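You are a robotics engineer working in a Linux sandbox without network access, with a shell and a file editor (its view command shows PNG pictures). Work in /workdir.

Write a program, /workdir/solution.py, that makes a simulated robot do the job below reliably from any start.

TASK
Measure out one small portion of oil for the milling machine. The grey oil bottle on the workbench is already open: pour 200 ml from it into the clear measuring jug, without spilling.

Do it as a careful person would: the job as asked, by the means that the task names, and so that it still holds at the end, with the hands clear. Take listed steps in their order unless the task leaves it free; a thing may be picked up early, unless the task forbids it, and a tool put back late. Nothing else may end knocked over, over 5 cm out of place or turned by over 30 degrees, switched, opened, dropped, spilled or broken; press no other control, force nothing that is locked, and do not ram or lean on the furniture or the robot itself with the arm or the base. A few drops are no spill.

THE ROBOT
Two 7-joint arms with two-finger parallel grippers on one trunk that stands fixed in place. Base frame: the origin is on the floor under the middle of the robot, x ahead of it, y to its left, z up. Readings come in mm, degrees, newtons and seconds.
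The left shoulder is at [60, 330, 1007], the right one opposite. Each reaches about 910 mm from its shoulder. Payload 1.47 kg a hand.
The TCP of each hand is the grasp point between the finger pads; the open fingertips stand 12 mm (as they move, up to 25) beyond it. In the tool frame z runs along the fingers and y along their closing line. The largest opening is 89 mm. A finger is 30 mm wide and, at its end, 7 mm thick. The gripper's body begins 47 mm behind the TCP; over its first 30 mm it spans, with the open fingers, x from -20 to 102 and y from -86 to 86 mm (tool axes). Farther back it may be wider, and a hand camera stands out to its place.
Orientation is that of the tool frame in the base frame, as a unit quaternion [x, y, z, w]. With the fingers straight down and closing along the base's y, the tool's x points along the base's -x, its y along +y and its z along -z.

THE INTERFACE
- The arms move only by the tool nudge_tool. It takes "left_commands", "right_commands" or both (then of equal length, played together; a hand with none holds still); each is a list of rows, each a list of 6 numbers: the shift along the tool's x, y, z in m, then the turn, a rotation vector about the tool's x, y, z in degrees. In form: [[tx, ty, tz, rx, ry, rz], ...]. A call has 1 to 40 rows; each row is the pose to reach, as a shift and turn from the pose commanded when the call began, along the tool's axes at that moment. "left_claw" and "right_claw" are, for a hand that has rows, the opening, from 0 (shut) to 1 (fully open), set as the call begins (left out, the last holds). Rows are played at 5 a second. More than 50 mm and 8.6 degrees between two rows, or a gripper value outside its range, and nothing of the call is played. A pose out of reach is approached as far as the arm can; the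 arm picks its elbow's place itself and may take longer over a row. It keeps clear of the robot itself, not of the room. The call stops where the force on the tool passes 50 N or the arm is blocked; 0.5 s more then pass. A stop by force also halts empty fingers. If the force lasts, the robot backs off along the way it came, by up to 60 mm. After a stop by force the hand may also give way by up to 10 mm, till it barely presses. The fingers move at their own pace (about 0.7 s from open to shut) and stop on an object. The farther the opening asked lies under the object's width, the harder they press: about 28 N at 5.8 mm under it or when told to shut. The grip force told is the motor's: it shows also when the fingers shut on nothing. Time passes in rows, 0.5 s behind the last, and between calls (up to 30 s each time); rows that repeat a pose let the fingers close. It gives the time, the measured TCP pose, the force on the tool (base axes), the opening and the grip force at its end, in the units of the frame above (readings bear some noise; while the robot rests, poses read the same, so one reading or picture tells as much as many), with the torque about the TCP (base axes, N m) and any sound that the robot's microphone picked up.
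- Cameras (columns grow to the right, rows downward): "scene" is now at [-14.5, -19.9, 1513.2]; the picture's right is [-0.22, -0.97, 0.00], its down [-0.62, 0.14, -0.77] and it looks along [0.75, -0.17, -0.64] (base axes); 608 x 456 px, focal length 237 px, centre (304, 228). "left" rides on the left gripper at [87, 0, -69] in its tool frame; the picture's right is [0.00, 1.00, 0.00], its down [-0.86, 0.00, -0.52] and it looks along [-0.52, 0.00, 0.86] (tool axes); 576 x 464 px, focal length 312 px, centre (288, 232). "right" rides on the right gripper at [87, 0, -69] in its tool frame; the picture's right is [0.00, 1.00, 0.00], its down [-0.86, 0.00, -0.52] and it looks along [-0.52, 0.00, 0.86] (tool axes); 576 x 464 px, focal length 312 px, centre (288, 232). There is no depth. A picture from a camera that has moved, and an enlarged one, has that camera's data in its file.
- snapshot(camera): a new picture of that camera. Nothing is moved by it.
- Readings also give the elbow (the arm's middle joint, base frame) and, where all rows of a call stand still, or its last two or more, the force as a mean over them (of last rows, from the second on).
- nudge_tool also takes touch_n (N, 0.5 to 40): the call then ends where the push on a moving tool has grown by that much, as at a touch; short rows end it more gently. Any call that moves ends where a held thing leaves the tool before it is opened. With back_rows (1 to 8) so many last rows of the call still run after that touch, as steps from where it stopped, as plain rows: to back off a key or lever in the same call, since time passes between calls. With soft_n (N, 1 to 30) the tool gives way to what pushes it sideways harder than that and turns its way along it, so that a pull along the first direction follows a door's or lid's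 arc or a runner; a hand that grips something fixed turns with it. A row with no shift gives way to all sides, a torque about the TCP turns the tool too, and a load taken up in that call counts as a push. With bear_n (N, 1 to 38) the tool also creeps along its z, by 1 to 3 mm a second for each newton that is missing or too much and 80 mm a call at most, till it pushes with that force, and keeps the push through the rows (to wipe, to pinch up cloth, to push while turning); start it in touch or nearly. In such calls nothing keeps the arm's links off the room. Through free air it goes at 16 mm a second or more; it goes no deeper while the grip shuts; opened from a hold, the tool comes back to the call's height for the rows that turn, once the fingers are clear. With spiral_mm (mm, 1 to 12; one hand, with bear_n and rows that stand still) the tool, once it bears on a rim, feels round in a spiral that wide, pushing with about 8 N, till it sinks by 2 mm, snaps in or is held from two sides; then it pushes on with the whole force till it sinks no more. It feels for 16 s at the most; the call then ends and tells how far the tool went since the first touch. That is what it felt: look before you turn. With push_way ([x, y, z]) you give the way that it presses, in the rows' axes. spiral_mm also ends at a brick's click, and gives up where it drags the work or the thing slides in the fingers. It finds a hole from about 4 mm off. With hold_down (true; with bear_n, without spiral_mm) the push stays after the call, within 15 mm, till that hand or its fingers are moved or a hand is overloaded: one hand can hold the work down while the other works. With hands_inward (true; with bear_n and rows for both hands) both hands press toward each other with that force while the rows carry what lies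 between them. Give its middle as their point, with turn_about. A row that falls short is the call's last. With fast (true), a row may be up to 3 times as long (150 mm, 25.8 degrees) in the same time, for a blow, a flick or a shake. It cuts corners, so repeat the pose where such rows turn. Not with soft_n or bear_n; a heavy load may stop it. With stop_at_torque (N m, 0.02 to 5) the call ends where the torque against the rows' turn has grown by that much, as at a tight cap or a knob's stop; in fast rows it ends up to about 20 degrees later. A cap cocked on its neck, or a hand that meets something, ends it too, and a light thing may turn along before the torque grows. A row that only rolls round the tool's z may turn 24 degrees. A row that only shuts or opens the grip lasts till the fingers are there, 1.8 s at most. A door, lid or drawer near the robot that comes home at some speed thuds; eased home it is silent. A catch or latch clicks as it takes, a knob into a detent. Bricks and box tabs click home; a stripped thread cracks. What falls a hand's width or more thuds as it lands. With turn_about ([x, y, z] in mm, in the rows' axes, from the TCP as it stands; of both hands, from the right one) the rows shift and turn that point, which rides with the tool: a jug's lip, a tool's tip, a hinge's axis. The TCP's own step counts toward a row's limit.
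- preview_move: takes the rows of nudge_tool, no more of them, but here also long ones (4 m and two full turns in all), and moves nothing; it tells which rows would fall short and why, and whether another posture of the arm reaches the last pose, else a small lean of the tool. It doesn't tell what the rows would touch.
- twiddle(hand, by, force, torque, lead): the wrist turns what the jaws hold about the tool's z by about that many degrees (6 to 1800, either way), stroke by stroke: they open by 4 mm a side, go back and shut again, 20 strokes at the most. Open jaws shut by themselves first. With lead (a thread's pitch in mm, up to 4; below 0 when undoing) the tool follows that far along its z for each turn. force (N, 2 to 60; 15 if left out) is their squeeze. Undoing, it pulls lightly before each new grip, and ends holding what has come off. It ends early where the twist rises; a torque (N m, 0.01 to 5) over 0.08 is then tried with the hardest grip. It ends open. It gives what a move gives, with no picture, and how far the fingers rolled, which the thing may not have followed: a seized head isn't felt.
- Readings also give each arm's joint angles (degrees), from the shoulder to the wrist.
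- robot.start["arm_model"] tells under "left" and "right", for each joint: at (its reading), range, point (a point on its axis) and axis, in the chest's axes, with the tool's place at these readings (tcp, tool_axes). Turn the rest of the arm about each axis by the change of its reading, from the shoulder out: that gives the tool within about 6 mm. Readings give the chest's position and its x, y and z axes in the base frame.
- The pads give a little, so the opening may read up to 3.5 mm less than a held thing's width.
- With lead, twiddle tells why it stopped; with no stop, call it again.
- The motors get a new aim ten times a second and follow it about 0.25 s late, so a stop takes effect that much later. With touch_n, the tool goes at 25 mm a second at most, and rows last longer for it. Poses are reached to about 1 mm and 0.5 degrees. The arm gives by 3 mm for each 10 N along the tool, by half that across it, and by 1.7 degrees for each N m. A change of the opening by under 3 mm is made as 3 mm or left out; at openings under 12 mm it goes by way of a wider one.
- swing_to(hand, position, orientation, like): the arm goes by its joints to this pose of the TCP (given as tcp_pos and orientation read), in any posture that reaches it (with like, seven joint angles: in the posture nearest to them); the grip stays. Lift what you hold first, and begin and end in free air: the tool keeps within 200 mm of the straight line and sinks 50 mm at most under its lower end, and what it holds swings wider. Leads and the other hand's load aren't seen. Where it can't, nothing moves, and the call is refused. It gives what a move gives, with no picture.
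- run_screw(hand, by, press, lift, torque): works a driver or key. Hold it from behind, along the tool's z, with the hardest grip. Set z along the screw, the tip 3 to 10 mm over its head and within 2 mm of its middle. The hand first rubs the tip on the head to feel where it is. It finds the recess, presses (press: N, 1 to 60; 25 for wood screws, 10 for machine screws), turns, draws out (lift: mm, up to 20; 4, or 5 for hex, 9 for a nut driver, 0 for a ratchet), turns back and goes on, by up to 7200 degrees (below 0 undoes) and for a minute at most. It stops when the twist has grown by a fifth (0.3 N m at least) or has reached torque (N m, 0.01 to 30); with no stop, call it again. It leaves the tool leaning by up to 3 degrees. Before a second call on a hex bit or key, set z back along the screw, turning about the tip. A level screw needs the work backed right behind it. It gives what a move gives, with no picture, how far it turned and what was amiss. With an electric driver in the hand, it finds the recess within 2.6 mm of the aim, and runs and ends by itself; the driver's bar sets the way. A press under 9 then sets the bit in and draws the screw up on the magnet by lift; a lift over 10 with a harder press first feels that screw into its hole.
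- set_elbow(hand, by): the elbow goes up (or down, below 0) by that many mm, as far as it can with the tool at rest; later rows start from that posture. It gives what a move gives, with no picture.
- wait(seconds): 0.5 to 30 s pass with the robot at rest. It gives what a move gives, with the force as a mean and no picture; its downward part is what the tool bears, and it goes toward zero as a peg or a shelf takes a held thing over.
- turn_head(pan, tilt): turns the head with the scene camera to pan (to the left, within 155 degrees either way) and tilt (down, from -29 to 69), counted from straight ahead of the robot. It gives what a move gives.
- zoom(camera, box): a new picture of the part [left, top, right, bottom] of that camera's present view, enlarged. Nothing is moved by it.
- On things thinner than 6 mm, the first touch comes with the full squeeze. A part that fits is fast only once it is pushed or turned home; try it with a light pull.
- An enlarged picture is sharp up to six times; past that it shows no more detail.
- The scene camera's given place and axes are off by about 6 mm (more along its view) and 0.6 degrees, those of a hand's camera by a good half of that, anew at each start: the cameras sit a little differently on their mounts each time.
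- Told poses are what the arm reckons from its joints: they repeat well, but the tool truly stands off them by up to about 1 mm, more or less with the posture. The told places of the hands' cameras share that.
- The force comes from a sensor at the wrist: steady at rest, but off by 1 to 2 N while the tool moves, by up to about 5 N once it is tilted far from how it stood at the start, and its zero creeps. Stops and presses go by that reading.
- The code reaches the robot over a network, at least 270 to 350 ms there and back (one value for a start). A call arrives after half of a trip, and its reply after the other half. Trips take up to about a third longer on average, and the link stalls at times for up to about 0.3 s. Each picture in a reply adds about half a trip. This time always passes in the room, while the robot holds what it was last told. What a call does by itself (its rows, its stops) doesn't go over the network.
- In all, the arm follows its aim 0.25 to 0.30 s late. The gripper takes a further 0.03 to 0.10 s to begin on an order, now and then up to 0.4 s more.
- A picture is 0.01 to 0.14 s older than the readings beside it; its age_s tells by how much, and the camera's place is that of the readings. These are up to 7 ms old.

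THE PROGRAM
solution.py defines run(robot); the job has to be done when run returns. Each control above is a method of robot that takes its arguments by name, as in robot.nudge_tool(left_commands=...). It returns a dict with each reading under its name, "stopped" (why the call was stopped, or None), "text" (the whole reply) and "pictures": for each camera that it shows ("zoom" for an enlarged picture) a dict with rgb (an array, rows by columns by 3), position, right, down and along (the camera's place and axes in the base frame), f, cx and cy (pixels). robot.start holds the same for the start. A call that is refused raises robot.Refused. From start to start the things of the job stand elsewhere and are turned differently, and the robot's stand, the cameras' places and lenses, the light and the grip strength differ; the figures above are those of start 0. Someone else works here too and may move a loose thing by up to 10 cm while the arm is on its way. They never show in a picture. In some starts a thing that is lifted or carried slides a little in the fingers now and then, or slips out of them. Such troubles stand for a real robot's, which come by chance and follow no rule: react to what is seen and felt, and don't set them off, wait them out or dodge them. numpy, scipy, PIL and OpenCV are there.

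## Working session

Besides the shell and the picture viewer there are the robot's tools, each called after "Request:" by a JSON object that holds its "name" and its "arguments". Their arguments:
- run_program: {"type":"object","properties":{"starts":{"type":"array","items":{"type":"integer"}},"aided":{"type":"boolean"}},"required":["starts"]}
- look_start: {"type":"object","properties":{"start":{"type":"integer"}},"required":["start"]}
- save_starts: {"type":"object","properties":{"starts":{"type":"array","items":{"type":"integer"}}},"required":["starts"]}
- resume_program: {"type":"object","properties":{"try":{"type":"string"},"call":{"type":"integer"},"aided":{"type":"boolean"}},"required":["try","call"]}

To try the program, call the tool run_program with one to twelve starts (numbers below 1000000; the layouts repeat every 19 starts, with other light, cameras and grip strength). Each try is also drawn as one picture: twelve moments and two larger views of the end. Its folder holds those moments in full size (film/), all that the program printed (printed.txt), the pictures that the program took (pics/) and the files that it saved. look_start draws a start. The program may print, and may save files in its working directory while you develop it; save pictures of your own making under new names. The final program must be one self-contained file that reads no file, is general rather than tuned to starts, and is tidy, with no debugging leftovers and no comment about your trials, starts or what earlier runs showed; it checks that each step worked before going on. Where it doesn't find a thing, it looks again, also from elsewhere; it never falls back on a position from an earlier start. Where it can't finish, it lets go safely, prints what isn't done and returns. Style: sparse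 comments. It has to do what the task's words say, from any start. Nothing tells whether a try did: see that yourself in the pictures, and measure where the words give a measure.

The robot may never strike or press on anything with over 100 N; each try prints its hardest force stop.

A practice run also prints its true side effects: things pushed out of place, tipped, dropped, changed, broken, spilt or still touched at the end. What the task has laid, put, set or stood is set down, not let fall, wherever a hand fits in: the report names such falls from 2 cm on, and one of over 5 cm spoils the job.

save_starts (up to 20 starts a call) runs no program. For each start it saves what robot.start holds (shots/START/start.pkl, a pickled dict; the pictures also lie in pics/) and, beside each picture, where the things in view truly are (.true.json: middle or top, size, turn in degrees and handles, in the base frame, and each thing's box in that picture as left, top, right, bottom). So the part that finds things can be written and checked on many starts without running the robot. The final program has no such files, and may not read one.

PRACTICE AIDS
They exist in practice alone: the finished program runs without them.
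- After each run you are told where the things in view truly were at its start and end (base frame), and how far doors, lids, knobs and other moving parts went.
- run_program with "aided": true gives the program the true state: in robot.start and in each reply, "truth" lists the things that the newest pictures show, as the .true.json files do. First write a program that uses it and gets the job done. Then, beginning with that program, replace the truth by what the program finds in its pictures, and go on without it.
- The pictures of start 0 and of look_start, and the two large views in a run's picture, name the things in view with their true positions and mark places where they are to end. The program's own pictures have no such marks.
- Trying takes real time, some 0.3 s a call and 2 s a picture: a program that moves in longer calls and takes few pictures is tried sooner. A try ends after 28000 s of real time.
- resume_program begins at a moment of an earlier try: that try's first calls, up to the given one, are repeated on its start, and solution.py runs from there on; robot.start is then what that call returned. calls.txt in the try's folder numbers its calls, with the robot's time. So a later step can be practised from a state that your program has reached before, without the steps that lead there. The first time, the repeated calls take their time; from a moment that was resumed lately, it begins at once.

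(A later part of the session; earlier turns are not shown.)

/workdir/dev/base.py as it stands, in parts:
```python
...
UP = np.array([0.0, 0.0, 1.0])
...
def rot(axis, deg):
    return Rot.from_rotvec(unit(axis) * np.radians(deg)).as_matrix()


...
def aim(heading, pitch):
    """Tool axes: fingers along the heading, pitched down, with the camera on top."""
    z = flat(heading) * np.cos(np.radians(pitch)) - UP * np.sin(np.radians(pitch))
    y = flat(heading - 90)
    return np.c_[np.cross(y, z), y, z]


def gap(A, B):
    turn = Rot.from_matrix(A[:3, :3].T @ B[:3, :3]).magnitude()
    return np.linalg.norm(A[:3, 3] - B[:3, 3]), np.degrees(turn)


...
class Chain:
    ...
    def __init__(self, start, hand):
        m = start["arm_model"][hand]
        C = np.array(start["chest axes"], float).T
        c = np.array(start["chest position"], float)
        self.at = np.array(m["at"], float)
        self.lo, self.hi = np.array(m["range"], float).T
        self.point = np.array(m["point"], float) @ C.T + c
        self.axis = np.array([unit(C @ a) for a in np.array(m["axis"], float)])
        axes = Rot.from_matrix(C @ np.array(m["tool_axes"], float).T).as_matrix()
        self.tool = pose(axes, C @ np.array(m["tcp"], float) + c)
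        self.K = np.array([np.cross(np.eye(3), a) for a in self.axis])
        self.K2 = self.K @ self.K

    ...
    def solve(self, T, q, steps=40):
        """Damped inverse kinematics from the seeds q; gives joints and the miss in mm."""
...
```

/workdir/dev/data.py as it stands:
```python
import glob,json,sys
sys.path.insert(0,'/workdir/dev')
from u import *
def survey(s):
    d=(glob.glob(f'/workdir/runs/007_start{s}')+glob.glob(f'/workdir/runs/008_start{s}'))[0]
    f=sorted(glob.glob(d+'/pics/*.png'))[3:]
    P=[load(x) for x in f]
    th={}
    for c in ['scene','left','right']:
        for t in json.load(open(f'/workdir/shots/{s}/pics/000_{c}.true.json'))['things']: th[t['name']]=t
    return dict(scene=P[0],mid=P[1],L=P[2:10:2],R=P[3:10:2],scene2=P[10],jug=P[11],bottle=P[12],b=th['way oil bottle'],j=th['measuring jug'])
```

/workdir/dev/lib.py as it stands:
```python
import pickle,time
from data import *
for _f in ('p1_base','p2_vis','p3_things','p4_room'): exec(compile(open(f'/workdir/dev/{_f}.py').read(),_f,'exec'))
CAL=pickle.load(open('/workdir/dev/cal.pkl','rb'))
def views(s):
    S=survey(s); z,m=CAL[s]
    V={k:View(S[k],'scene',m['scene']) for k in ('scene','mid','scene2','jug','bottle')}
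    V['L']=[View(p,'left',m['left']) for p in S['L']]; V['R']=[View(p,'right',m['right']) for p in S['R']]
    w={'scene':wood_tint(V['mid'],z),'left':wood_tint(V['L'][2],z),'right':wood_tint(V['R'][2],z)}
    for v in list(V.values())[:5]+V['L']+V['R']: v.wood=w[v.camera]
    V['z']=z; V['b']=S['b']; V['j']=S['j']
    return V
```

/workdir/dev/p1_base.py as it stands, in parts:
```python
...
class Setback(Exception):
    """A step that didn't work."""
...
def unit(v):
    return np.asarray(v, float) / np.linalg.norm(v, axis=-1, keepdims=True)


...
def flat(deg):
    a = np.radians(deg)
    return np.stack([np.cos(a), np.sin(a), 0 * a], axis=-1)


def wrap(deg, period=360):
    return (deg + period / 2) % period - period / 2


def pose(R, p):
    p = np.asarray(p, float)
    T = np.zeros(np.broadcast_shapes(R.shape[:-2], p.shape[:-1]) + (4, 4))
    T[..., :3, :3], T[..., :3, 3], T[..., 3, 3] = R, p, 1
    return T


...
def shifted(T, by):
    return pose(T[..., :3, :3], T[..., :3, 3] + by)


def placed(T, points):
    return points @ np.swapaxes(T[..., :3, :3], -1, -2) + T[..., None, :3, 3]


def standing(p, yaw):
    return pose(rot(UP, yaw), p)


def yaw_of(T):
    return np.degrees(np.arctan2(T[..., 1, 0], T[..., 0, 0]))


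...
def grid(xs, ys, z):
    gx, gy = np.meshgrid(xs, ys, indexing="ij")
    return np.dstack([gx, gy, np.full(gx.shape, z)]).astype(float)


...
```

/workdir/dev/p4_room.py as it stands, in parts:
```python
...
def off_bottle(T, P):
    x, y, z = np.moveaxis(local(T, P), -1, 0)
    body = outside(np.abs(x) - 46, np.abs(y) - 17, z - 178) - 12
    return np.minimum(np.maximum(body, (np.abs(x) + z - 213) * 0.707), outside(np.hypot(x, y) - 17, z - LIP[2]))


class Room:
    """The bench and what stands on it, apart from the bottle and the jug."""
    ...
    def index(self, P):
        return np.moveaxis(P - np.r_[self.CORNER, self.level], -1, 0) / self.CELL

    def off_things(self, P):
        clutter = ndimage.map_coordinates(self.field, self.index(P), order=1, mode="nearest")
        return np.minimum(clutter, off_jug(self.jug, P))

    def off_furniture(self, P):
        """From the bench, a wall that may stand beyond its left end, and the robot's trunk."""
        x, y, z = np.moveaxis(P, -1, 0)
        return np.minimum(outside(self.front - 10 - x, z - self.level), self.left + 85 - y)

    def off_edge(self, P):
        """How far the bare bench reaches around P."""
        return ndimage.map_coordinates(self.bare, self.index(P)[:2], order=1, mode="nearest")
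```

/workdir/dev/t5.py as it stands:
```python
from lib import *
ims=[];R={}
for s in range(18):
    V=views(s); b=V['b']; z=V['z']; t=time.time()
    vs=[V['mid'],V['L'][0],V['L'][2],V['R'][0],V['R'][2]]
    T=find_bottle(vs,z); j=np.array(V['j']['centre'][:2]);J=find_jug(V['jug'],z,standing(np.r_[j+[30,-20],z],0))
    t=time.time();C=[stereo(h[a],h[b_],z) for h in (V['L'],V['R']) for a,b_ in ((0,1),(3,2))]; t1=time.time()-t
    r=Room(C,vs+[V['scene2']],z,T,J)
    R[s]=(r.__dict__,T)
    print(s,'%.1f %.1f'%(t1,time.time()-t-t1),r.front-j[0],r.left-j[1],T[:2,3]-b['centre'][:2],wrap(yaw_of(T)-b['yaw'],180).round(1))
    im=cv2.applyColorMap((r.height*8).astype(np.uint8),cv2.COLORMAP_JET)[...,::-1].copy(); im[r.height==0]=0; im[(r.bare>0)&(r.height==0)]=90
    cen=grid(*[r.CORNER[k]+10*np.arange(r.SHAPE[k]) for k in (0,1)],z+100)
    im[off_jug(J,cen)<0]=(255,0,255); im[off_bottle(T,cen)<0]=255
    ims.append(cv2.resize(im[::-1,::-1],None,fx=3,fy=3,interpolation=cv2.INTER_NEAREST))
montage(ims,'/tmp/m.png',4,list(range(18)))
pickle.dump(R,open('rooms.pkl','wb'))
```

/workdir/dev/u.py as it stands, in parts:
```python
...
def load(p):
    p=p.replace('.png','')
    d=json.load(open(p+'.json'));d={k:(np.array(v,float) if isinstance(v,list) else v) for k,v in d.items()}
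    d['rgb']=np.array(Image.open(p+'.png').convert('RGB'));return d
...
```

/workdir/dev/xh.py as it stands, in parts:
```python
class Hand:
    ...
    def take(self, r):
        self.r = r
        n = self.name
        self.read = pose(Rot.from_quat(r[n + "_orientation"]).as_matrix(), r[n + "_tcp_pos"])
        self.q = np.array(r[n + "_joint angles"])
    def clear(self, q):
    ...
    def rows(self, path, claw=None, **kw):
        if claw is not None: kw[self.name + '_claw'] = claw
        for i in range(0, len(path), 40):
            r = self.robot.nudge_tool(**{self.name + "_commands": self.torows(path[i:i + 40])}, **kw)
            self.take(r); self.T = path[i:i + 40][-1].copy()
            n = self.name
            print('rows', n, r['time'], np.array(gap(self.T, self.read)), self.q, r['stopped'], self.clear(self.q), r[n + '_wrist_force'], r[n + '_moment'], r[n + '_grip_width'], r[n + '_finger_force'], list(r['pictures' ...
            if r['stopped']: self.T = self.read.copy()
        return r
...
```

View /tmp/m.png

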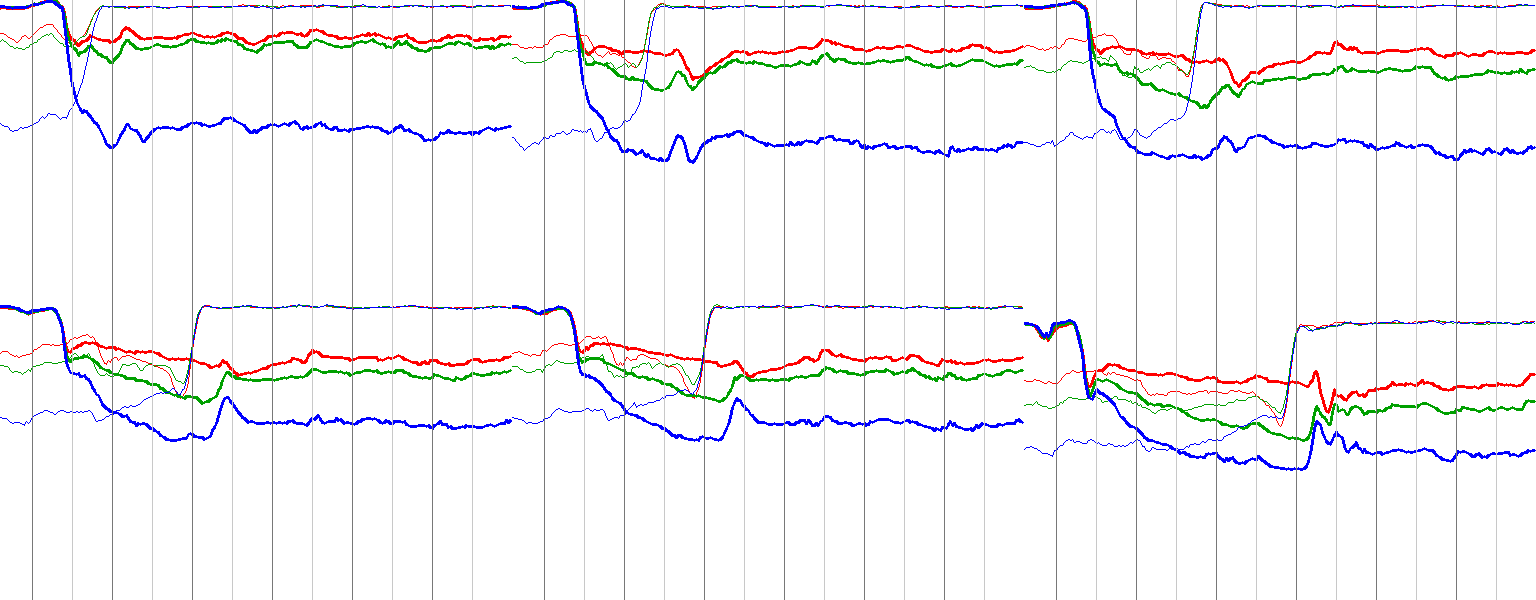

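```bash
cd /workdir/dev; cat > p5_arm.py <<'E'


# ---------------------------------------------------------------- the arms

# Spheres (x, y, z, radius) around the hand in its tool frame, and around the bottle.
HAND_BALLS = np.array([[0, 0, -250, 48], [0, 0, -200, 44], [0, 0, -150, 50], [0, 20, -100, 42], [0, -20, -100, 42],
                       [45, 0, -100, 22], [87, 0, -69, 25], [0, 62, -55, 26], [0, -62, -55, 26],
                       [0, 52, -22, 18], [0, -52, -22, 18], [0, 44, 2, 15], [0, -44, 2, 15]], float)
BOTTLE_BALLS = np.array([[x, 0, z, 31] for x in (-30, 0, 30) for z in (27, 65, 100, 135)]
                        + [[0, 0, 170, 28], [0, 0, 205, 18]], float)


class Chain:
    """Kinematics of one arm, for many postures at once."""

    def __init__(self, start, hand):
        model = start["arm_model"][hand]
        chest = pose(np.array(start["chest axes"], float).T, start["chest position"])
        self.at = np.array(model["at"], float)
        self.low, self.high = np.array(model["range"], float).T
        self.point = placed(chest, np.array(model["point"], float))
        self.axis = unit(np.array(model["axis"], float) @ chest[:3, :3].T)
        self.tool = chest @ pose(Rot.from_matrix(np.array(model["tool_axes"], float).T).as_matrix(), model["tcp"])
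        self.cross = np.array([np.cross(np.eye(3), a) for a in self.axis])

    def forward(self, q):
        """Tool poses, and a point and the axis of each joint."""
        turn = np.radians(q - self.at)[..., None, None]
        steps = np.eye(3) + np.sin(turn) * self.cross + (1 - np.cos(turn)) * (self.cross @ self.cross)
        R, t = np.tile(np.eye(3), (len(q), 1, 1)), np.zeros((len(q), 3))
        P, A = np.zeros((2, len(q), 7, 3))
        for i in range(7):
            P[:, i], A[:, i] = R @ self.point[i] + t, R @ self.axis[i]
            R = R @ steps[:, i]
            t = P[:, i] - R @ self.point[i]
        return pose(R, t) @ self.tool, P, A

    def follow(self, paths, q):
        """The postures in which the arm tracks each path, and by how much it misses the poses."""
        q = np.array(np.broadcast_to(q, (len(paths), 7)), float)
        postures, misses = [], []
        for goal in paths.swapaxes(0, 1):
            for k in range(4):
                T, P, A = self.forward(q)
                turn = Rot.from_matrix(goal[:, :3, :3] @ T[:, :3, :3].swapaxes(1, 2)).as_rotvec()
                e = np.c_[goal[:, :3, 3] - T[:, :3, 3], 200 * turn]
                if k < 3:
                    J = np.concatenate([np.cross(A, T[:, None, :3, 3] - P), 200 * A], axis=2)
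                    dq = np.degrees(J @ np.linalg.solve(J.swapaxes(1, 2) @ J + 150 * np.eye(6), e[..., None]))[..., 0]
                    dq /= np.maximum(1, np.abs(dq).max(axis=1, keepdims=True) / 15)
                    q = np.clip(q + dq, self.low + 4, self.high - 4)
            postures.append(q)
            misses.append(np.linalg.norm(e, axis=1))
        return np.stack(postures, axis=1), np.stack(misses, axis=1)

    def balls(self, q):
        """Centres and radii of spheres that cover the arm and hand."""
        T, P, A = self.forward(q.reshape(-1, 7))
        elbow, wrist, hinge, knuckle = P[:, 3], P[:, 5], A[:, 3], A[:, 5]
        fore = A[:, 4] * np.sign(np.sum(A[:, 4] * (wrist - elbow), axis=1))[:, None]
        arm = [(0.6 * P[:, 2] + 0.4 * P[:, 1] + 30 * A[:, 1], 70), (elbow - 10 * hinge, 55), (elbow + 68 * hinge, 55),
               (wrist - 260 * fore + 45 * hinge, 58), (wrist - 180 * fore, 50),
               (wrist - 95 * fore + 35 * knuckle, 50), (wrist + 55 * knuckle, 48), (wrist, 48)]
        centres = np.concatenate([np.stack([c for c, _ in arm], axis=1), placed(T, HAND_BALLS[:, :3])], axis=1)
        return centres.reshape(q.shape[:-1] + (-1, 3)), np.r_[[r for _, r in arm], HAND_BALLS[:, 3]]


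def blend(A, B, s):
    """Poses at the shares s of the straight way from A to B; A and B may be stacks."""
    A, B = np.broadcast_arrays(A[..., None, :, :], B[..., None, :, :])
    turn = Rot.from_matrix((A[..., :3, :3].swapaxes(-1, -2) @ B[..., :3, :3]).reshape(-1, 3, 3)).as_rotvec()
    turn = turn.reshape(A.shape[:-2] + (3,)) * s[:, None]
    R = Rot.from_rotvec(turn.reshape(-1, 3)).as_matrix().reshape(turn.shape + (3,))
    return pose(A[..., :3, :3] @ R, A[..., :3, 3] + (B - A)[..., :3, 3] * s[:, None])


def shares(count):
    return np.arange(1, count + 1) / count


def eased(count):
    s = shares(count)
    return s - 0.8 * np.sin(2 * np.pi * s) / (2 * np.pi)


def line(A, B, mm, deg=6.0):
    far, turn = gap(A, B)
    return blend(A, B, shares(max(1, int(np.ceil(max(far / mm, turn / deg))))))


def curves(A, B, bends, s):
    """Ways from A to B, bent by offsets (x, y, z, heading) of two control points."""
    off = np.c_[3 * s * (1 - s) ** 2, 3 * s ** 2 * (1 - s)] @ bends
    straight = blend(A, B, s)
    turn = rot(UP, off[..., 3].ravel()).reshape(off.shape[:-1] + (3, 3))
    return pose(turn @ straight[:, :3, :3], straight[:, :3, 3] + off[..., :3])


class Arm:
    def __init__(self, robot, name):
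        self.robot, self.name = robot, name
        self.chain = Chain(robot.start, name)
        self.note(robot.start)
        self.T = self.at

    def note(self, reply):
        def told(key):
            return reply[f"{self.name}_{key}"]

        self.at = pose(Rot.from_quat(told("orientation")).as_matrix(), told("tcp_pos"))
        self.q, self.width = np.array(told("joint angles"), float), told("grip_width")
        self.force = np.array(reply.get(f"{self.name}_mean force") or told("wrist_force"), float)
        self.time, self.stopped = reply["time"], reply.get("stopped")

    def rows(self, path):
        steps = np.linalg.inv(self.T) @ path
        return np.c_[steps[:, :3, 3] / 1000, np.degrees(Rot.from_matrix(steps[:, :3, :3]).as_rotvec())].tolist()

    def play(self, path, claw=None, **options):
        """Goes through the poses; False where it was stopped or fell short."""
        if claw is not None:
            options[f"{self.name}_claw"] = claw
        for first in range(0, len(path), 40):
            part = np.asarray(path[first:first + 40])
            self.note(self.robot.nudge_tool(**{f"{self.name}_commands": self.rows(part)}, **options))
            far, turn = gap(part[-1], self.at)
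            if self.stopped or far > 8 or turn > 3:
                self.T = self.at
                return False
            self.T = part[-1]
        return True

    def go(self, path, **options):
        if not self.play(path, **options):
            raise Setback(f"the {self.name} arm was held up ({self.stopped or 'out of reach'})")

    def swing(self, T, like):
        self.note(self.robot.swing_to(hand=self.name, position=T[:3, 3].tolist(), like=like,
                                      orientation=Rot.from_matrix(T[:3, :3]).as_quat().tolist()))
        self.T = T if gap(T, self.at)[0] < 5 else self.at
        if self.stopped:
            raise Setback(f"the {self.name} arm was held up ({self.stopped})")

    def grip(self, claw):
        self.play([self.T] * 5, claw=claw)

    def rest(self, seconds):
        self.note(self.robot.wait(seconds=seconds))
E
cat > p6_plan.py <<'E'


# ---------------------------------------------------------------- planning

STAND_OFF, LIFT = 115.0, 22.0


class Grasp:
    """A way to hold the bottle: the tool's pose in the bottle's frame."""

    def __init__(self, heading, pitch, by_neck=False):
        R, p = aim(heading, pitch), np.radians(pitch)
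        if by_neck:
            tcp = (194 + 15 * np.cos(p) + 23 * np.sin(p)) * UP - 10 * np.cos(p) * flat(heading)
        else:
            tcp = 108 * UP - (24 + 0.6 * max(pitch - 15, 0)) * flat(heading)
        self.tool, self.heading, self.by_neck = pose(R, tcp), heading, by_neck
        self.before = pose(R, tcp - (80 if by_neck else STAND_OFF) * R[:, 2])
        self.width = 33 if by_neck else 57
        self.cost = 250 if by_neck else 2 * abs(pitch - 15)


SIDE_GRASPS = [Grasp(heading, pitch) for heading in (0, 180) for pitch in (5, 15, 25)]
NECK_GRASPS = [Grasp(heading, pitch, True) for heading in range(0, 360, 30) for pitch in (30, 50)]


def pouring(jug, heading, tilt):
    """The bottle's pose at a tilt: from upright on the jug's left to its lip over the jug's middle."""
    way, rim = flat(heading - 90), jug[:3, 3] + JUG_HEIGHT * jug[:3, 2]
    R = rot(UP, heading) @ rot([1, 0, 0], tilt)
    if tilt >= 45:
        t = np.radians(min(tilt, 90))
        lip = rim + 12 * way + (14 + 13 * np.sin(t) + (84 + 13 * np.cos(t)) / np.tan(t)) * UP
        return pose(R, lip - R @ LIP)
    over, s = pouring(jug, heading, 45) @ [0, 0, 110, 1], tilt / 45
    beside = rim - 150 * way + (155 - JUG_HEIGHT) * UP
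    return pose(R, beside + (over[:3] - beside) * [s ** 1.4, s ** 1.4, s] - 110 * R[:, 2])


class Planner:
    def __init__(self, arms, room, eye):
        self.arms, self.room, self.eye = arms, room, eye
        self.random = np.random.default_rng(0)

    def clearance(self, arm, q, bottle=None):
        """The least gap between the arm and anything else."""
        P, radii = arm.chain.balls(q)
        other = self.arms["left" if arm.name == "right" else "right"]
        gaps = [self.room.off_things(P), self.room.off_furniture(P)]
        gaps += [np.linalg.norm(P - c, axis=-1) - r - 15 for c, r in list(zip(*other.chain.balls(other.q)))[4::2]]
        if bottle is not None:
            gaps.append(off_bottle(bottle, P))
        gaps = np.min(gaps, axis=0) - radii
        trunk = np.hypot(P[..., 0], np.maximum(np.abs(P[..., 1]) - 330, 0)) - 170 - radii
        return np.minimum(gaps.min(axis=-1), trunk[..., 6:].min(axis=-1))

    def rate(self, arm, paths, q, held=None, bottle=None, least=10.0):
        """A cost for each path (infinite where it can't be taken) and the postures along it."""
        postures, miss = arm.chain.follow(paths, q)
        gaps = self.clearance(arm, postures, bottle)
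        if held is not None:
            P = placed(paths @ held, BOTTLE_BALLS[:, :3])
            gaps = np.minimum(gaps, (self.room.off_things(P) - BOTTLE_BALLS[:, 3]).min(axis=-1))
        slack = np.minimum(postures - arm.chain.low, arm.chain.high - postures).min(axis=(1, 2))
        tight = np.maximum(45 - gaps, 0) ** 2
        cost = 0.3 * (tight.mean(axis=1) + tight.max(axis=1)) + np.maximum(25 - slack, 0) ** 2 + 60 * miss.max(axis=1)
        return np.where((gaps.min(axis=1) < least) | (miss.max(axis=1) > 4), np.inf, cost), postures

    def posture_at(self, arm, start, goals, q):
        return arm.chain.follow(blend(start, goals, shares(14)), q)[0][:, -1]

    def route(self, arm, goal, held=None, bottle=None):
        """Rows from where the arm is to the goal; a held bottle stays low and over the bench."""
        def choose(bends):
            paths = curves(arm.T, goal, bends, eased(22))
            cost, _ = self.rate(arm, paths, arm.q, held, bottle, least)
            cost += 0.3 * np.linalg.norm(np.diff(paths[..., :3, 3], axis=1), axis=2).sum(axis=1)
            cost += np.abs(bends[..., 3]).sum(axis=1)
            if held is not None:
                foot = (paths @ held)[..., :3, 3]
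                cost += 2.5 * foot[..., 2].max(axis=1) + 6 * np.maximum(self.room.front + 35 - foot[..., 0], 0).max(axis=1)
            return bends[cost.argmin()], cost.min()

        least = float(np.clip(self.clearance(arm, arm.q, bottle) - 5, -20, 4))
        best, cost = np.zeros((2, 4)), np.inf
        for size in (1, 1, 0.5, 0.25):
            bends = best + self.random.normal(0, [150, 150, 130, 35], (130, 2, 4)) * (size if cost < np.inf else 1.3)
            bends[:3] = best, np.zeros((2, 4)), [[0, 0, 300, 0]] * 2
            if held is not None:
                bends[..., 2] = np.maximum(bends[..., 2], 0)
            best, cost = choose(bends)
        if cost == np.inf:
            raise Setback(f"the {arm.name} arm finds no free way")
        fine = curves(arm.T, goal, best[None], np.r_[0, eased(60)])[0]
        far, turn = np.max([gap(a, b) for a, b in zip(fine, fine[1:])], axis=0)
        mm, deg = (45, 7.5) if held is None else (28, 5)
        return curves(arm.T, goal, best[None], eased(int(max(60 * far / mm, 60 * turn / deg)) + 2))[0]

    def rate_grasps(self, arm, bottles, grasps):
        """Costs and postures for taking hold of each standing bottle by its grasp."""
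        before, tools = bottles @ [g.before for g in grasps], bottles @ [g.tool for g in grasps]
        cost, postures = self.rate(arm, blend(before, tools, np.linspace(0, 1, 5)),
                                   self.posture_at(arm, arm.T, before, arm.q))
        return cost + [g.cost for g in grasps], postures[:, -1]

    def rate_pours(self, arm, tool, held, q):
        """The cost and heading of the best pour for a bottle that is held like this."""
        headings = np.arange(-60, 11, 10)
        jug = self.room.jug
        paths = np.array([[pouring(jug, h, tilt) for tilt in range(0, 106, 7)] for h in headings]) @ np.linalg.inv(held)
        cost, postures = self.rate(arm, paths, self.posture_at(arm, tool, paths[:, 0], q), held, least=0)
        P, radii = arm.chain.balls(postures[:, 8:])
        sight = unit(jug[:3, 3] + 30 * UP - self.eye)
        beside = (np.linalg.norm(np.cross(P - self.eye, sight), axis=-1) - radii).min(axis=(1, 2))
        cost += np.maximum(65 - beside, 0) ** 2 + 2 * np.abs(headings + 25)
        return cost.min(), headings[cost.argmin()]

    def pouring_grasp(self, bottle):
        """The side grasp with which the left hand can take the bottle and pour, or None."""
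        arm = self.arms["left"]
        cost, postures = self.rate_grasps(arm, bottle, SIDE_GRASPS)
        for k in np.flatnonzero(cost < 700):
            grasp = SIDE_GRASPS[k]
            held = np.linalg.inv(grasp.tool) @ standing(np.zeros(3), grasp.heading)
            cost[k] += 0.1 * self.rate_pours(arm, bottle @ grasp.tool, held, postures[k])[0]
        return SIDE_GRASPS[cost.argmin()] if cost.min() < 700 else None

    def free_spots(self, near):
        """Poses on the bare bench where the left hand can take the bottle, with their costs."""
        room = self.room
        feet = grid(np.arange(room.front + 75, room.front + 330, 30), np.arange(-400, 450, 30), room.level).reshape(-1, 3)
        spots = np.concatenate([standing(feet, yaw) for yaw in (-55, -35, -15, 5)])
        bare = room.off_edge(placed(spots, BOTTLE_BALLS[::4, :3][:3])).min(axis=1)
        apart = (room.off_things(placed(spots, BOTTLE_BALLS[:, :3])) - BOTTLE_BALLS[:, 3]).min(axis=1)
        keep = (bare > 42) & (apart > 25)
        if not keep.any():
            raise Setback("there is no free spot on the bench")
        spots = spots[keep]
        cost = self.rate_grasps(self.arms["left"], spots, [SIDE_GRASPS[1]] * len(spots))[0]
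        cost += 0.4 * np.linalg.norm(spots[:, :3, 3] - near[:3, 3], axis=1) + 4 * np.maximum(70 - apart[keep], 0)
        order = np.argsort(cost)[:40]
        return spots[order], cost[order]

    def transfer(self, bottle, spots, costs):
        """The arm, grasp and spot for standing the bottle elsewhere."""
        spots = np.concatenate([spots, spots @ standing(np.zeros(3), 180)])
        costs = np.tile(costs, 2) + np.abs(wrap(yaw_of(spots) - yaw_of(bottle)))
        grasps, options = SIDE_GRASPS + NECK_GRASPS, [(np.inf,)]
        for arm in self.arms.values():
            taking, postures = self.rate_grasps(arm, bottle, grasps)
            for k in np.argsort(taking)[:7]:
                if taking[k] < np.inf:
                    tools = spots @ grasps[k].tool
                    q = self.posture_at(arm, bottle @ grasps[k].tool, tools, postures[k])
                    leaving, _ = self.rate(arm, blend(tools, spots @ grasps[k].before, np.linspace(0, 1, 5)), q)
                    total = taking[k] + leaving + costs
                    options.append((total.min(), arm, grasps[k], spots[total.argmin()]))
        best = min(options, key=lambda option: option[0])
        if best[0] == np.inf:
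            raise Setback("neither hand can move the bottle")
        return best[1:]
E
sed -i "s/'p4_room')/'p4_room','p5_arm','p6_plan')/" lib.py
python3 t5.py >/dev/null
cat > t7.py <<'E'
from lib import *
import sys
R=pickle.load(open('rooms.pkl','rb'))
class Rb: pass
HOME={'left':(pose(aim(-10,35),[480,320,1250]),[12,-40,0,130,0,40,0]),'right':(pose(aim(10,35),[480,-400,1250]),[5,-40,0,130,0,40,0])}
def setup(s):
    rb=Rb(); rb.start=pickle.load(open(f'/workdir/shots/{s}/start.pkl','rb'))
    arms={n:Arm(rb,n) for n in HOME}
    for a in arms.values(): home(a)
    room=Room.__new__(Room); room.__dict__=dict(R[s][0])
    return arms,Planner(arms,room,np.array([-10,0,1513.])),R[s][1]
def home(a):
    T,q=HOME[a.name]; a.q=a.chain.follow(np.array([[T]*8]),np.array(q,float))[0][0,-1]; a.T=T
def go(P,a,path,held=None,bottle=None):
    qs,m=a.chain.follow(np.array(path)[None],a.q); c=P.clearance(a,qs,bottle).min()
    if held is not None:
        X=placed(path@held,BOTTLE_BALLS[:,:3]); c=min(c,(P.room.off_things(X)-BOTTLE_BALLS[:,3]).min()); f=(path@held)[:,:3,3]
        ex=' h%d e%d'%(f[:,2].max()-880,f[:,0].min()-P.room.front)
    else: ex=''
    a.q=qs[0,-1]; a.T=path[-1]; return '[n%d c%d m%.1f%s]'%(len(path),c,m.max(),ex)
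def take(P,a,B,g):
    o=go(P,a,P.route(a,B@g.before,bottle=B),bottle=B); o+=go(P,a,line(a.T,B@g.tool,20)); go(P,a,line(a.T,shifted(a.T,LIFT*UP),20)); return o
if __name__=='__main__':
  for s in map(int,sys.argv[1:] or range(18)):
    arms,P,B=setup(s); t=time.time(); o=f'{s} '
    try:
        g=P.pouring_grasp(B)
        if g is None:
            a,g,S=P.transfer(B,*P.free_spots(B)); o+=f"MOVE {a.name} neck={g.by_neck} h{wrap(yaw_of(B)+g.heading):.0f} to {S[:2,3]} turn {wrap(yaw_of(S)-yaw_of(B)):.0f} "
            o+=take(P,a,B,g); held=np.linalg.inv(g.tool)
            o+=go(P,a,P.route(a,shifted(S@g.tool,LIFT*UP),held),held); go(P,a,line(a.T,S@g.tool,20)); o+=go(P,a,line(a.T,S@g.before,20))
            o+=go(P,a,P.route(a,HOME[a.name][0],bottle=S),bottle=S); home(a); B=S; g=P.pouring_grasp(B); o+='\n     '
        a=arms['left']; o+=f"POUR h{wrap(yaw_of(B)+g.heading):.0f} cost{g.cost} "+take(P,a,B,g)
        held=np.linalg.inv(g.tool)@standing(np.zeros(3),g.heading); c,h=P.rate_pours(a,a.T,held,a.q); o+=f' c{c:.0f} h{h} '
        path=np.array([pouring(P.room.jug,h,x) for x in range(0,101,4)])@np.linalg.inv(held)
        o+=go(P,a,P.route(a,path[0],held),held); o+=go(P,a,path,held)+str(a.q.round())
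    except Setback as e: o+=' FAIL '+str(e)
    print(o,'%.1fs'%(time.time()-t),flush=True)
E
python3 t7.py
```

```text
Traceback (most recent call last):
  File "/workdir/dev/t7.py", line 33, in <module>
    a=arms['left']; o+=f"POUR h{wrap(yaw_of(B)+g.heading):.0f} cost{g.cost} "+take(P,a,B,g)
                                               ^^^^^^^^^
AttributeError: 'NoneType' object has no attribute 'heading'
```

```bash
cd /workdir/dev; cat > t8.py <<'E'
from t7 import *
arms,P,B=setup(0); a=arms['left']; print(a.chain.low,a.chain.high)
cost,qs=P.rate_grasps(a,B,SIDE_GRASPS); print(cost); print(qs)
k=cost.argmin(); g=SIDE_GRASPS[k]; held=np.linalg.inv(g.tool)@standing(np.zeros(3),g.heading)
for h in (-50,-30,-10):
    paths=np.array([[pouring(P.room.jug,h,t) for t in range(0,106,7)]])@np.linalg.inv(held)
    q,m=a.chain.follow(paths,P.posture_at(a,B@g.tool,paths[:,0],qs[k]))
    X=placed(paths@held,BOTTLE_BALLS[:,:3]); print(h,m[0],'\n',P.clearance(a,q)[0],'\n',(P.room.off_things(X)-BOTTLE_BALLS[:,3]).min(-1)[0],q[0,[0,-1]])
    C,r=a.chain.balls(q); print((P.room.off_things(C)-r).argmin(-1),(P.room.off_furniture(C)-r).min(-1))
E
python3 t8.py
```

```text
[-175. -116. -175.   -3. -175.  -95. -175.] [175. 118. 175. 181. 175. 178. 175.]
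[  inf   inf   inf   inf   inf 615.6]
[[-107.   -83.2  101.7   33.7   -1.5  110.9   90.7]
 [-109.6  -77.8  108.3   31.6    0.3  112.5   95.7]
 [-112.3  -73.2  114.2   29.5    2.5  112.3  101.8]
 [ 160.9  -77.7 -104.   105.9  -19.2  -23.3  -58.5]
 [ 162.6  -63.8 -107.8  106.1   -0.9  -17.6  -61.5]
 [ 166.9  -49.1 -114.9  104.4   18.1   -8.1  -65.4]]
-50 [0. 0. 0. 0. 0. 0. 0. 0. 0. 0. 0. 0. 0. 0. 0. 0.] 
 [ 31.6  25.5  18.1   9.4   0.8  -5.6  -6.4 -14.7 -11.8  -2.3   2.4   7.5  12.6  14.1  14.8  15.3] 
 [ 2.   9.4 16.6 24.5 31.5 23.3 16.9 14.4 17.  14.  12.7 12.4 12.4 13.4 19.7 25.7] [[ 161.7  -65.1 -127.5   47.5    9.6   35.6  -65.3]
 [ 161.6  -59.8 -135.    78.6  -30.   -37.3 -116.6]]
[[15 15 17 17 17 17 17 17 17 17 15 15 15 14 14 14]] [[41.8 40.  39.  34.  31.  29.9 30.9 31.6 31.8 32.6 34.  35.8 38.  40.5 43.4 46.3]]
-30 [  0.    0.    0.    0.    0.   69.7 141.  140.3 108.3  83.3  65.7  54.2  47.1  43.1  40.6  38.8] 
 [23.5 19.8 12.7  5.4 -0.9 47.8 71.7 70.3 59.5 55.4 47.8 35.8 24.7 16.  16.  16. ] 
 [-0.6  6.9 13.3 20.  27.4 20.1 13.8 11.4 13.8 11.7 10.2  9.9  9.9 11.2 19.2 25.3] [[ 152.9  -45.3 -130.8   85.7   21.6    1.4  -58.2]
 [ 171.   -49.9 -142.7   88.8   11.6  -55.  -139.8]]
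[[17 17 17 17 17 15 15 15 15 15 14 14 14 14 14 14]] [[23.5 32.4 43.8 58.2 75.4 74.6 71.7 73.7 76.7 79.3 78.2 67.3 57.3 49.2 50.2 51.3]]
-10 [  0.   70.2 124.  112.6  94.2  93.2 104.6 101.9  90.   83.7  80.7  79.6  79.8  80.8  82.1  83.6] 
 [25.3 76.8 78.6 82.6 67.9 57.2 55.4 53.4 53.3 52.9 46.5 37.6 28.7 21.6 21.9 22. ] 
 [-2.6  0.7  6.8 15.  23.1 15.5 10.5  7.9  9.5 10.8  8.9  8.4  8.4 10.  18.9 24.9] [[ 167.9  -30.8 -145.5   99.7   47.6  -19.7  -58. ]
 [ 171.   -61.9 -122.3   77.1   25.1  -76.8 -170.6]]
[[19 15 15 15 15 15 15 15 15 15 15 14 14 14 14 14]] [[ 78.2  80.2  78.6  84.3  91.6  97.7 102.8 106.3 108.  108.1  94.6  82.7  71.7  63.   63.9  64.8]]
```

```bash
cd /workdir/dev; python3 - <<'E'
s=open('p5_arm.py').read()
a=s.index("    def follow(self"); b=s.index("    def balls(self")
s=s[:a]+'''    def solve(self, goal, q, steps, moving=np.ones(7)):
        """Damped inverse kinematics from the postures q; gives postures and their misses in mm."""
        for left in range(steps, -1, -1):
            T, P, A = self.forward(q)
            turn = Rot.from_matrix(goal[..., :3, :3] @ T[:, :3, :3].swapaxes(1, 2)).as_rotvec()
            e = np.c_[goal[..., :3, 3] - T[:, :3, 3], 200 * turn]
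            if not left:
                return q, np.linalg.norm(e, axis=1)
            J = np.concatenate([np.cross(A, T[:, None, :3, 3] - P), 200 * A], axis=2) * moving[:, None]
            dq = np.degrees(J @ np.linalg.solve(J.swapaxes(1, 2) @ J + 150 * np.eye(6), e[..., None]))[..., 0]
            dq /= np.maximum(1, np.abs(dq).max(axis=1, keepdims=True) / 15)
            q = np.clip(q + dq, self.low + 4, self.high - 4)

    def elbow_up(self, goals, seeds):
        """A posture for each goal from each seed, with the third joint held."""
        wrist = goals[:, :3, 3] - 250 * goals[:, :3, 2] - self.point[1]
        q = seeds + np.degrees(np.arctan2(wrist[:, 1], wrist[:, 0]))[:, None] * np.eye(7)[0]
        return self.solve(goals, q, 16, 1 - np.eye(7)[2])[0]

    def follow(self, paths, q):
        """The postures in which the arm tracks each path, and by how much it misses the poses."""
        track = [(np.broadcast_to(q, (len(paths), 7)), None)]
        for goal in paths.swapaxes(0, 1):
            track.append(self.solve(goal, track[-1][0], 3))
        return [np.stack(part, axis=1) for part in zip(*track[1:])]

'''+s[b:]
s=s.replace("like=like,","like=list(map(float, like)),")
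open('p5_arm.py','w').write(s)
E
cat > p6_plan.py <<'E'


# ---------------------------------------------------------------- planning

LIFT = 22.0
SEEDS = np.array([[-swivel, 15, swivel, 110, *wrist] for swivel in (0, -35, 35)
                  for wrist in ((0, 10, 0), (80, 60, -80), (-80, 60, 80), (80, -50, -80), (-80, -50, 80))], float)


class Grasp:
    """A way to hold the bottle: tool poses in the bottle's frame."""

    def __init__(self, heading, pitch, by_neck=False):
        R, p = aim(heading, pitch), np.radians(pitch)
        if by_neck:
            tcp = (194 + 15 * np.cos(p) + 23 * np.sin(p)) * UP - 10 * np.cos(p) * flat(heading)
        else:
            tcp = 108 * UP - (24 + 0.6 * max(pitch - 15, 0)) * flat(heading)
        self.tool, self.heading, self.by_neck = pose(R, tcp), heading, by_neck
        self.before = shifted(self.tool, -(80 if by_neck else 110) * R[:, 2])
        self.above = shifted(self.before, (40 if by_neck else 130) * UP)
        self.way_in = np.r_[[self.above], blend(self.above, self.before, shares(3)), blend(self.before, self.tool, shares(4))]
        self.width = 33 if by_neck else 57
        self.cost = 250 if by_neck else 2 * abs(pitch - 15)


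SIDE_GRASPS = [Grasp(heading, pitch) for heading in (0, 180) for pitch in (15, 5, 25)]
NECK_GRASPS = [Grasp(heading, pitch, True) for heading in range(0, 360, 30) for pitch in (30, 50)]


def pouring(jug, heading, tilt):
    """The bottle's pose at a tilt: from upright on the jug's left to its lip over the jug's middle."""
    way, rim = flat(heading - 90), jug[:3, 3] + JUG_HEIGHT * jug[:3, 2]
    R = rot(UP, heading) @ rot([1, 0, 0], tilt)
    if tilt >= 45:
        t = np.radians(min(tilt, 90))
        lip = rim + 12 * way + (16 + 13 * np.sin(t) + (84 + 13 * np.cos(t)) / np.tan(t)) * UP
        return pose(R, lip - R @ LIP)
    over, s = pouring(jug, heading, 45) @ [0, 0, 110, 1], tilt / 45
    beside = rim - 160 * way + 22 * UP
    return pose(R, beside + (over[:3] - beside) * [s ** 1.7, s ** 1.7, s ** 0.8] - 110 * R[:, 2])


class Planner:
    def __init__(self, arms, room, eye):
        self.arms, self.room, self.eye = arms, room, eye
        self.random = np.random.default_rng(0)

    def clearance(self, arm, q, bottle=None):
        """The least gap between the arm and anything else."""
        P, radii = arm.chain.balls(q)
        other = self.arms["left" if arm.name == "right" else "right"]
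        gaps = [self.room.off_things(P), self.room.off_furniture(P)]
        gaps += [np.linalg.norm(P - c, axis=-1) - r - 15 for c, r in list(zip(*other.chain.balls(other.q)))[4::2]]
        if bottle is not None:
            gaps.append(off_bottle(bottle, P))
        gaps = np.min(gaps, axis=0) - radii
        trunk = np.hypot(P[..., 0], np.maximum(np.abs(P[..., 1]) - 330, 0)) - 130 - radii
        return np.minimum(gaps.min(axis=-1), trunk[..., 6:].min(axis=-1))

    def rate(self, arm, paths, q, held=None, least=8.0):
        """A cost for each path (infinite where it can't be taken) and the postures along it."""
        postures, miss = arm.chain.follow(paths, q)
        gaps = self.clearance(arm, postures)
        if held is not None:
            P = placed(paths @ held, BOTTLE_BALLS[:, :3])
            gaps = np.minimum(gaps, (self.room.off_things(P) - BOTTLE_BALLS[:, 3]).min(axis=-1))
        slack = np.minimum(postures - arm.chain.low, arm.chain.high - postures).min(axis=(1, 2))
        tight = np.maximum(45 - gaps, 0) ** 2
        cost = 0.3 * (tight.mean(axis=1) + tight.max(axis=1)) + np.maximum(25 - slack, 0) ** 2 + 60 * miss.max(axis=1)
        cost += 0.15 * np.abs(np.diff(postures, axis=1)).sum(axis=(1, 2))
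        return np.where((gaps.min(axis=1) < least) | (miss.max(axis=1) > 4), np.inf, cost), postures

    def carried_to(self, arm, start, goals, q):
        return arm.chain.follow(blend(start, goals, shares(14)), q)[0][:, -1]

    def swing_way(self, arm, like, bottle):
        """Postures to swing through, the last being like; the first is left out where the way is free."""
        via = (arm.q + like) / 2 + self.random.normal(0, 22, (150, 7)) * (np.arange(150) > 0)[:, None]
        s = shares(12)[:, None]
        ways = np.concatenate([arm.q + s * (via - arm.q)[:, None], via[:, None] + s * (like - via)[:, None]], axis=1)
        gaps = self.clearance(arm, ways, bottle)
        enough = min(40, self.clearance(arm, np.array([arm.q, like]), bottle).min() - 8)
        cost = 10 * np.maximum(enough - gaps.min(axis=1), 0) + 0.3 * np.abs(via - via[0]).sum(axis=1)
        cost[np.any((via < arm.chain.low + 5) | (via > arm.chain.high - 5), axis=1) & (np.arange(150) > 0)] = np.inf
        k = cost.argmin()
        if gaps[k].min() < min(enough, 15):
            raise Setback(f"the {arm.name} arm finds no free way")
        return [via[k], like] if k else [like]

    def route(self, arm, goal, held):
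        """Rows that carry the bottle to the goal, low and over the bench."""
        best, cost = np.zeros((2, 4)), np.inf
        for size in (1, 1, 0.5, 0.25):
            bends = best + self.random.normal(0, [130, 130, 70, 30], (130, 2, 4)) * (size if cost < np.inf else 1.3)
            bends[:3] = best, np.zeros((2, 4)), [[0, 0, 300, 0]] * 2
            bends[..., 2] = np.maximum(bends[..., 2], 0)
            paths = curves(arm.T, goal, bends, eased(22))
            foot = (paths @ held)[..., :3, 3]
            costs = self.rate(arm, paths, arm.q, held, least=0)[0] + 2.5 * foot[..., 2].max(axis=1)
            costs += 6 * np.maximum(self.room.front + 35 - foot[..., 0], 0).max(axis=1)
            costs += 0.3 * np.linalg.norm(np.diff(foot, axis=1), axis=2).sum(axis=1)
            best, cost = bends[costs.argmin()], costs.min()
        if cost == np.inf:
            raise Setback("there is no free way for the bottle")
        fine = curves(arm.T, goal, best[None], np.r_[0, eased(60)])[0]
        far, turn = np.max([gap(a, b) for a, b in zip(fine, fine[1:])], axis=0)
        return curves(arm.T, goal, best[None], eased(int(60 * max(far / 28, turn / 5)) + 2))[0]

    def rate_grasps(self, arm, bottles, grasps, seeds):
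        """Costs for taking hold of standing bottles, and the postures on the way in."""
        paths = bottles[..., None, :, :] @ np.array([g.way_in for g in grasps])
        cost, postures = self.rate(arm, paths, arm.chain.elbow_up(paths[:, 0], seeds))
        return cost + [g.cost for g in grasps] + 0.15 * np.abs(postures[:, 0] - arm.q).sum(axis=1), postures

    def holds(self, arm, bottle, grasps, count):
        """The best ways to take the bottle, as cost, grasp and postures."""
        grasps = [g for g in grasps for _ in SEEDS]
        cost, postures = self.rate_grasps(arm, bottle, grasps, np.resize(SEEDS, (len(grasps), 7)))
        chosen = []
        for k in np.argsort(cost)[:np.isfinite(cost).sum()]:
            if len(chosen) < count and all(np.abs(postures[k, 0] - p[0]).max() > 12 for _, _, p in chosen):
                chosen.append((cost[k], grasps[k], postures[k]))
        return chosen

    def rate_pours(self, arm, tool, held, q):
        """The cost and heading of the best pour for a bottle that is held like this."""
        headings = np.arange(-60, 11, 10)
        jug = self.room.jug
        paths = np.array([[pouring(jug, h, tilt) for tilt in range(0, 106, 7)] for h in headings]) @ np.linalg.inv(held)
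        cost, postures = self.rate(arm, paths, self.carried_to(arm, tool, paths[:, 0], q), held, least=0)
        P, radii = arm.chain.balls(postures[:, 8:])
        sight = unit(jug[:3, 3] + 30 * UP - self.eye)
        beside = (np.linalg.norm(np.cross(P - self.eye, sight), axis=-1) - radii).min(axis=(1, 2))
        cost += np.maximum(60 - beside, 0) ** 2 + 2 * np.abs(headings + 25)
        return cost.min(), headings[cost.argmin()]

    def pouring_hold(self, bottle):
        """The side grasp and posture with which the left hand can take the bottle and pour, or None."""
        arm, options = self.arms["left"], [(np.inf,)]
        for cost, grasp, postures in self.holds(arm, bottle, SIDE_GRASPS, 8):
            if cost < 600:
                held = np.linalg.inv(grasp.tool) @ standing(np.zeros(3), grasp.heading)
                cost += self.rate_pours(arm, bottle @ grasp.tool, held, postures[-1])[0]
                options.append((cost, grasp, postures[0]))
        return min(options, key=lambda option: option[0])[1:] or None

    def free_spots(self, near):
        """Poses on the bare bench where the left hand can take the bottle, with their costs."""
        room = self.room
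        feet = grid(np.arange(room.front + 75, room.front + 330, 30), np.arange(-400, 450, 30), room.level).reshape(-1, 3)
        spots = np.concatenate([standing(feet, yaw) for yaw in (-55, -35, -15, 5)])
        bare = room.off_edge(placed(spots, BOTTLE_BALLS[:9:4, :3])).min(axis=1)
        apart = (room.off_things(placed(spots, BOTTLE_BALLS[:, :3])) - BOTTLE_BALLS[:, 3]).min(axis=1)
        keep = (bare > 42) & (apart > 25)
        if not keep.any():
            raise Setback("there is no free spot on the bench")
        spots = spots[keep]
        cost = self.rate_grasps(self.arms["left"], spots, SIDE_GRASPS[:1] * len(spots), SEEDS[0])[0]
        cost += 0.4 * np.linalg.norm(spots[:, :3, 3] - near[:3, 3], axis=1) + 4 * np.maximum(70 - apart[keep], 0)
        order = np.argsort(cost)[:40]
        return spots[order], cost[order]

    def transfer(self, bottle, spots, costs):
        """The arm, grasp, posture and spot for standing the bottle elsewhere."""
        spots = np.concatenate([spots, spots @ standing(np.zeros(3), 180)])
        costs = np.tile(costs, 2) + np.abs(wrap(yaw_of(spots) - yaw_of(bottle)))
        options = [(np.inf,)]
        for arm in self.arms.values():
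            for cost, grasp, postures in self.holds(arm, bottle, SIDE_GRASPS, 4) + self.holds(arm, bottle, NECK_GRASPS, 8):
                q = self.carried_to(arm, bottle @ grasp.tool, spots @ grasp.tool, postures[-1])
                total = cost + costs + self.rate(arm, spots[:, None] @ grasp.way_in[::-1], q)[0]
                options.append((total.min(), arm, grasp, postures[0], spots[total.argmin()]))
        best = min(options, key=lambda option: option[0])
        if best[0] == np.inf:
            raise Setback("neither hand can move the bottle")
        return best[1:]
E
cat > t7.py <<'E'
from lib import *
import sys
R=pickle.load(open('rooms.pkl','rb'))
class Rb: pass
HOME={'left':(pose(aim(-10,35),[480,320,1250]),[12,-40,0,130,0,40,0]),'right':(pose(aim(10,35),[480,-400,1250]),[5,-40,0,130,0,40,0])}
def setup(s):
    rb=Rb(); rb.start=pickle.load(open(f'/workdir/shots/{s}/start.pkl','rb'))
    arms={n:Arm(rb,n) for n in HOME}
    for a in arms.values(): a.q=hq(a); a.T=HOME[a.name][0]
    room=Room.__new__(Room); room.__dict__=dict(R[s][0])
    return arms,Planner(arms,room,np.array([-10,0,1513.])),R[s][1]
def hq(a): return a.chain.solve(HOME[a.name][0],np.array([HOME[a.name][1]],float),20)[0][0]
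def swing(P,a,T,q,B):
    w=P.swing_way(a,q,B); c=min(P.clearance(a,u+shares(12)[:,None]*(v-u),B).min() for u,v in zip([a.q]+w,w)); a.q=q; a.T=T; return '<%d c%d>'%(len(w),c)
def go(P,a,path,held=None,bottle=None):
    qs,m=a.chain.follow(np.array(path)[None],a.q); c=P.clearance(a,qs,bottle).min()
    if held is not None:
        X=placed(path@held,BOTTLE_BALLS[:,:3]); c=min(c,(P.room.off_things(X)-BOTTLE_BALLS[:,3]).min()); f=(path@held)[:,:3,3]
        ex=' h%d e%d'%(f[:,2].max()-880,f[:,0].min()-P.room.front)
    else: ex=''
    a.q=qs[0,-1]; a.T=path[-1]; return '[n%d c%d%s%s]'%(len(path),c,' m%.1f'%m.max() if m.max()>.5 else '',ex)
def take(P,a,B,g,q):
    o=swing(P,a,B@g.above,q,B); o+=go(P,a,B@g.way_in); go(P,a,line(a.T,shifted(a.T,LIFT*UP),20)); return o
def put(P,a,S,g):
    held=np.linalg.inv(g.tool); o=go(P,a,P.route(a,shifted(S@g.tool,LIFT*UP),held),held); o+=go(P,a,S@g.way_in[::-1])
    return o+swing(P,a,HOME[a.name][0],hq(a),S)
def sim(arms,P,B,o=''):
    B0=B
    try:
        h=P.pouring_hold(B)
        if h is None:
            a,g,q,S=P.transfer(B,*P.free_spots(B)); o+=f"MOVE {a.name} neck={g.by_neck} h{wrap(yaw_of(B)+g.heading):.0f} to {S[:2,3]} turn {wrap(yaw_of(S)-yaw_of(B)):.0f} "
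            o+=take(P,a,B,g,q)+put(P,a,S,g); B=S; h=P.pouring_hold(B); o+='\n     '
            if h is None: raise Setback('no hold')
        g,q=h;a=arms['left']; o+=f"POUR h{wrap(yaw_of(B)+g.heading):.0f} p{g.cost} "+take(P,a,B,g,q)
        held=np.linalg.inv(g.tool)@standing(np.zeros(3),g.heading); c,h=P.rate_pours(a,a.T,held,a.q); o+=f' c{c:.0f} h{h} '
        path=np.array([pouring(P.room.jug,h,x) for x in range(0,101,4)])@np.linalg.inv(held)
        o+=go(P,a,P.route(a,path[0],held),held); o+=go(P,a,path,held)+str(a.q.round().astype(int)); go(P,a,path[::-1]); o+=put(P,a,B,g)
        if B is not B0:
            a,g,q,S=P.transfer(B,B0[None],np.zeros(1)); o+=f"\n     BACK {a.name} neck={g.by_neck} turn {wrap(yaw_of(S)-yaw_of(B)):.0f} off {wrap(yaw_of(S)-yaw_of(B0)):.0f}"+take(P,a,B,g,q)+put(P,a,S,g)
    except Setback as e: o+=' FAIL '+str(e)
    return o
if __name__=='__main__':
  for s in map(int,sys.argv[1:] or range(18)):
    t=time.time(); print(s,sim(*setup(s)),'%.1fs'%(time.time()-t),flush=True)
E
python3 t7.py
```

```text
0 MOVE left neck=False h-63 to [ 675. -160.] turn 8 <1 c39>[n8 c91][n4 c82 h21 e45][n8 c82]<1 c39>
      FAIL no hold 2.4s
1 MOVE left neck=False h-43 to [605. -70.] turn 8 <1 c71>[n8 c91][n7 c60 h21 e61][n8 c67]<1 c59>
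      FAIL no hold 3.0s
2 MOVE right neck=True h-6 to [ 615. -160.] turn -9 <1 c86>[n8 c47][n28 c22 h21 e97][n8 c140]<1 c62>
      FAIL no hold 1.8s
3 MOVE left neck=False h-59 to [695.  50.] turn 4 <1 c78>[n8 c25][n14 c31 h22 e105][n8 c61]<1 c59>
      FAIL no hold 2.8s
4 MOVE right neck=True h29 to [ 655. -130.] turn -54 <1 c80>[n8 c69][n26 c27 h21 e43][n8 c131]<1 c62>
      FAIL no hold 2.7s
5 MOVE left neck=True h-17 to [665.  50.] turn 52 <1 c74>[n8 c110][n20 c72 h22 e98][n8 c130]<1 c59>
      FAIL no hold 2.1s
6 MOVE left neck=True h-38 to [675. -40.] turn 43 <1 c77>[n8 c140][n18 c120 h22 e73][n8 c168]<1 c59>
      FAIL no hold 2.5s
7 MOVE left neck=False h-3 to [595.  20.] turn 8 <1 c63>[n8 c63][n9 c36 h22 e104][n8 c46]<1 c59>
      FAIL no hold 2.5s
8 MOVE right neck=False h29 to [ 625. -130.] turn -24 <1 c73>[n8 c88][n10 c114 h21 e75][n8 c58]<1 c62>
      FAIL no hold 2.6s
9 MOVE left neck=False h-64 to [585. -10.] turn 9 <1 c67>[n8 c91][n6 c71 h20 e42][n8 c78]<1 c59>
      FAIL no hold 3.1s
10 MOVE left neck=False h-63 to [575.  50.] turn 8 <1 c68>[n8 c36][n8 c39 h21 e50][n8 c49]<1 c59>
      FAIL no hold 3.2s
11 MOVE left neck=False h-81 to [ 625. -100.] turn 26 <1 c78>[n8 c72][n11 c101 h21 e42][n8 c91]<1 c59>
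      FAIL no hold 3.1s
12 MOVE left neck=False h-70 to [575. -40.] turn 15 <1 c70>[n8 c62][n7 c45 h22 e42][n8 c46]<1 c59>
      FAIL no hold 3.1s
13 MOVE right neck=True h7 to [ 705. -160.] turn 48 <1 c80>[n8 c131][n19 c39 h21 e105][n8 c120]<1 c62>
      FAIL no hold 1.9s
14 MOVE right neck=True h18 to [695. -40.] turn -43 <1 c83>[n8 c98][n18 c34 h22 e103][n8 c113]<1 c62>
      FAIL no hold 2.5s
15 MOVE left neck=False h-53 to [665. -10.] turn -2 <1 c72>[n8 c54][n3 c43 h22 e68][n8 c44]<1 c59>
      FAIL no hold 2.8s
16 MOVE right neck=True h17 to [655. -70.] turn 38 <1 c79>[n8 c101][n15 c50 h22 e105][n8 c118]<1 c62>
      FAIL no hold 1.9s
17 MOVE right neck=True h24 to [ 585. -100.] turn 31 <1 c73>[n8 c72][n16 c34 h21 e96][n8 c96]<1 c62>
      FAIL no hold 2.4s
```

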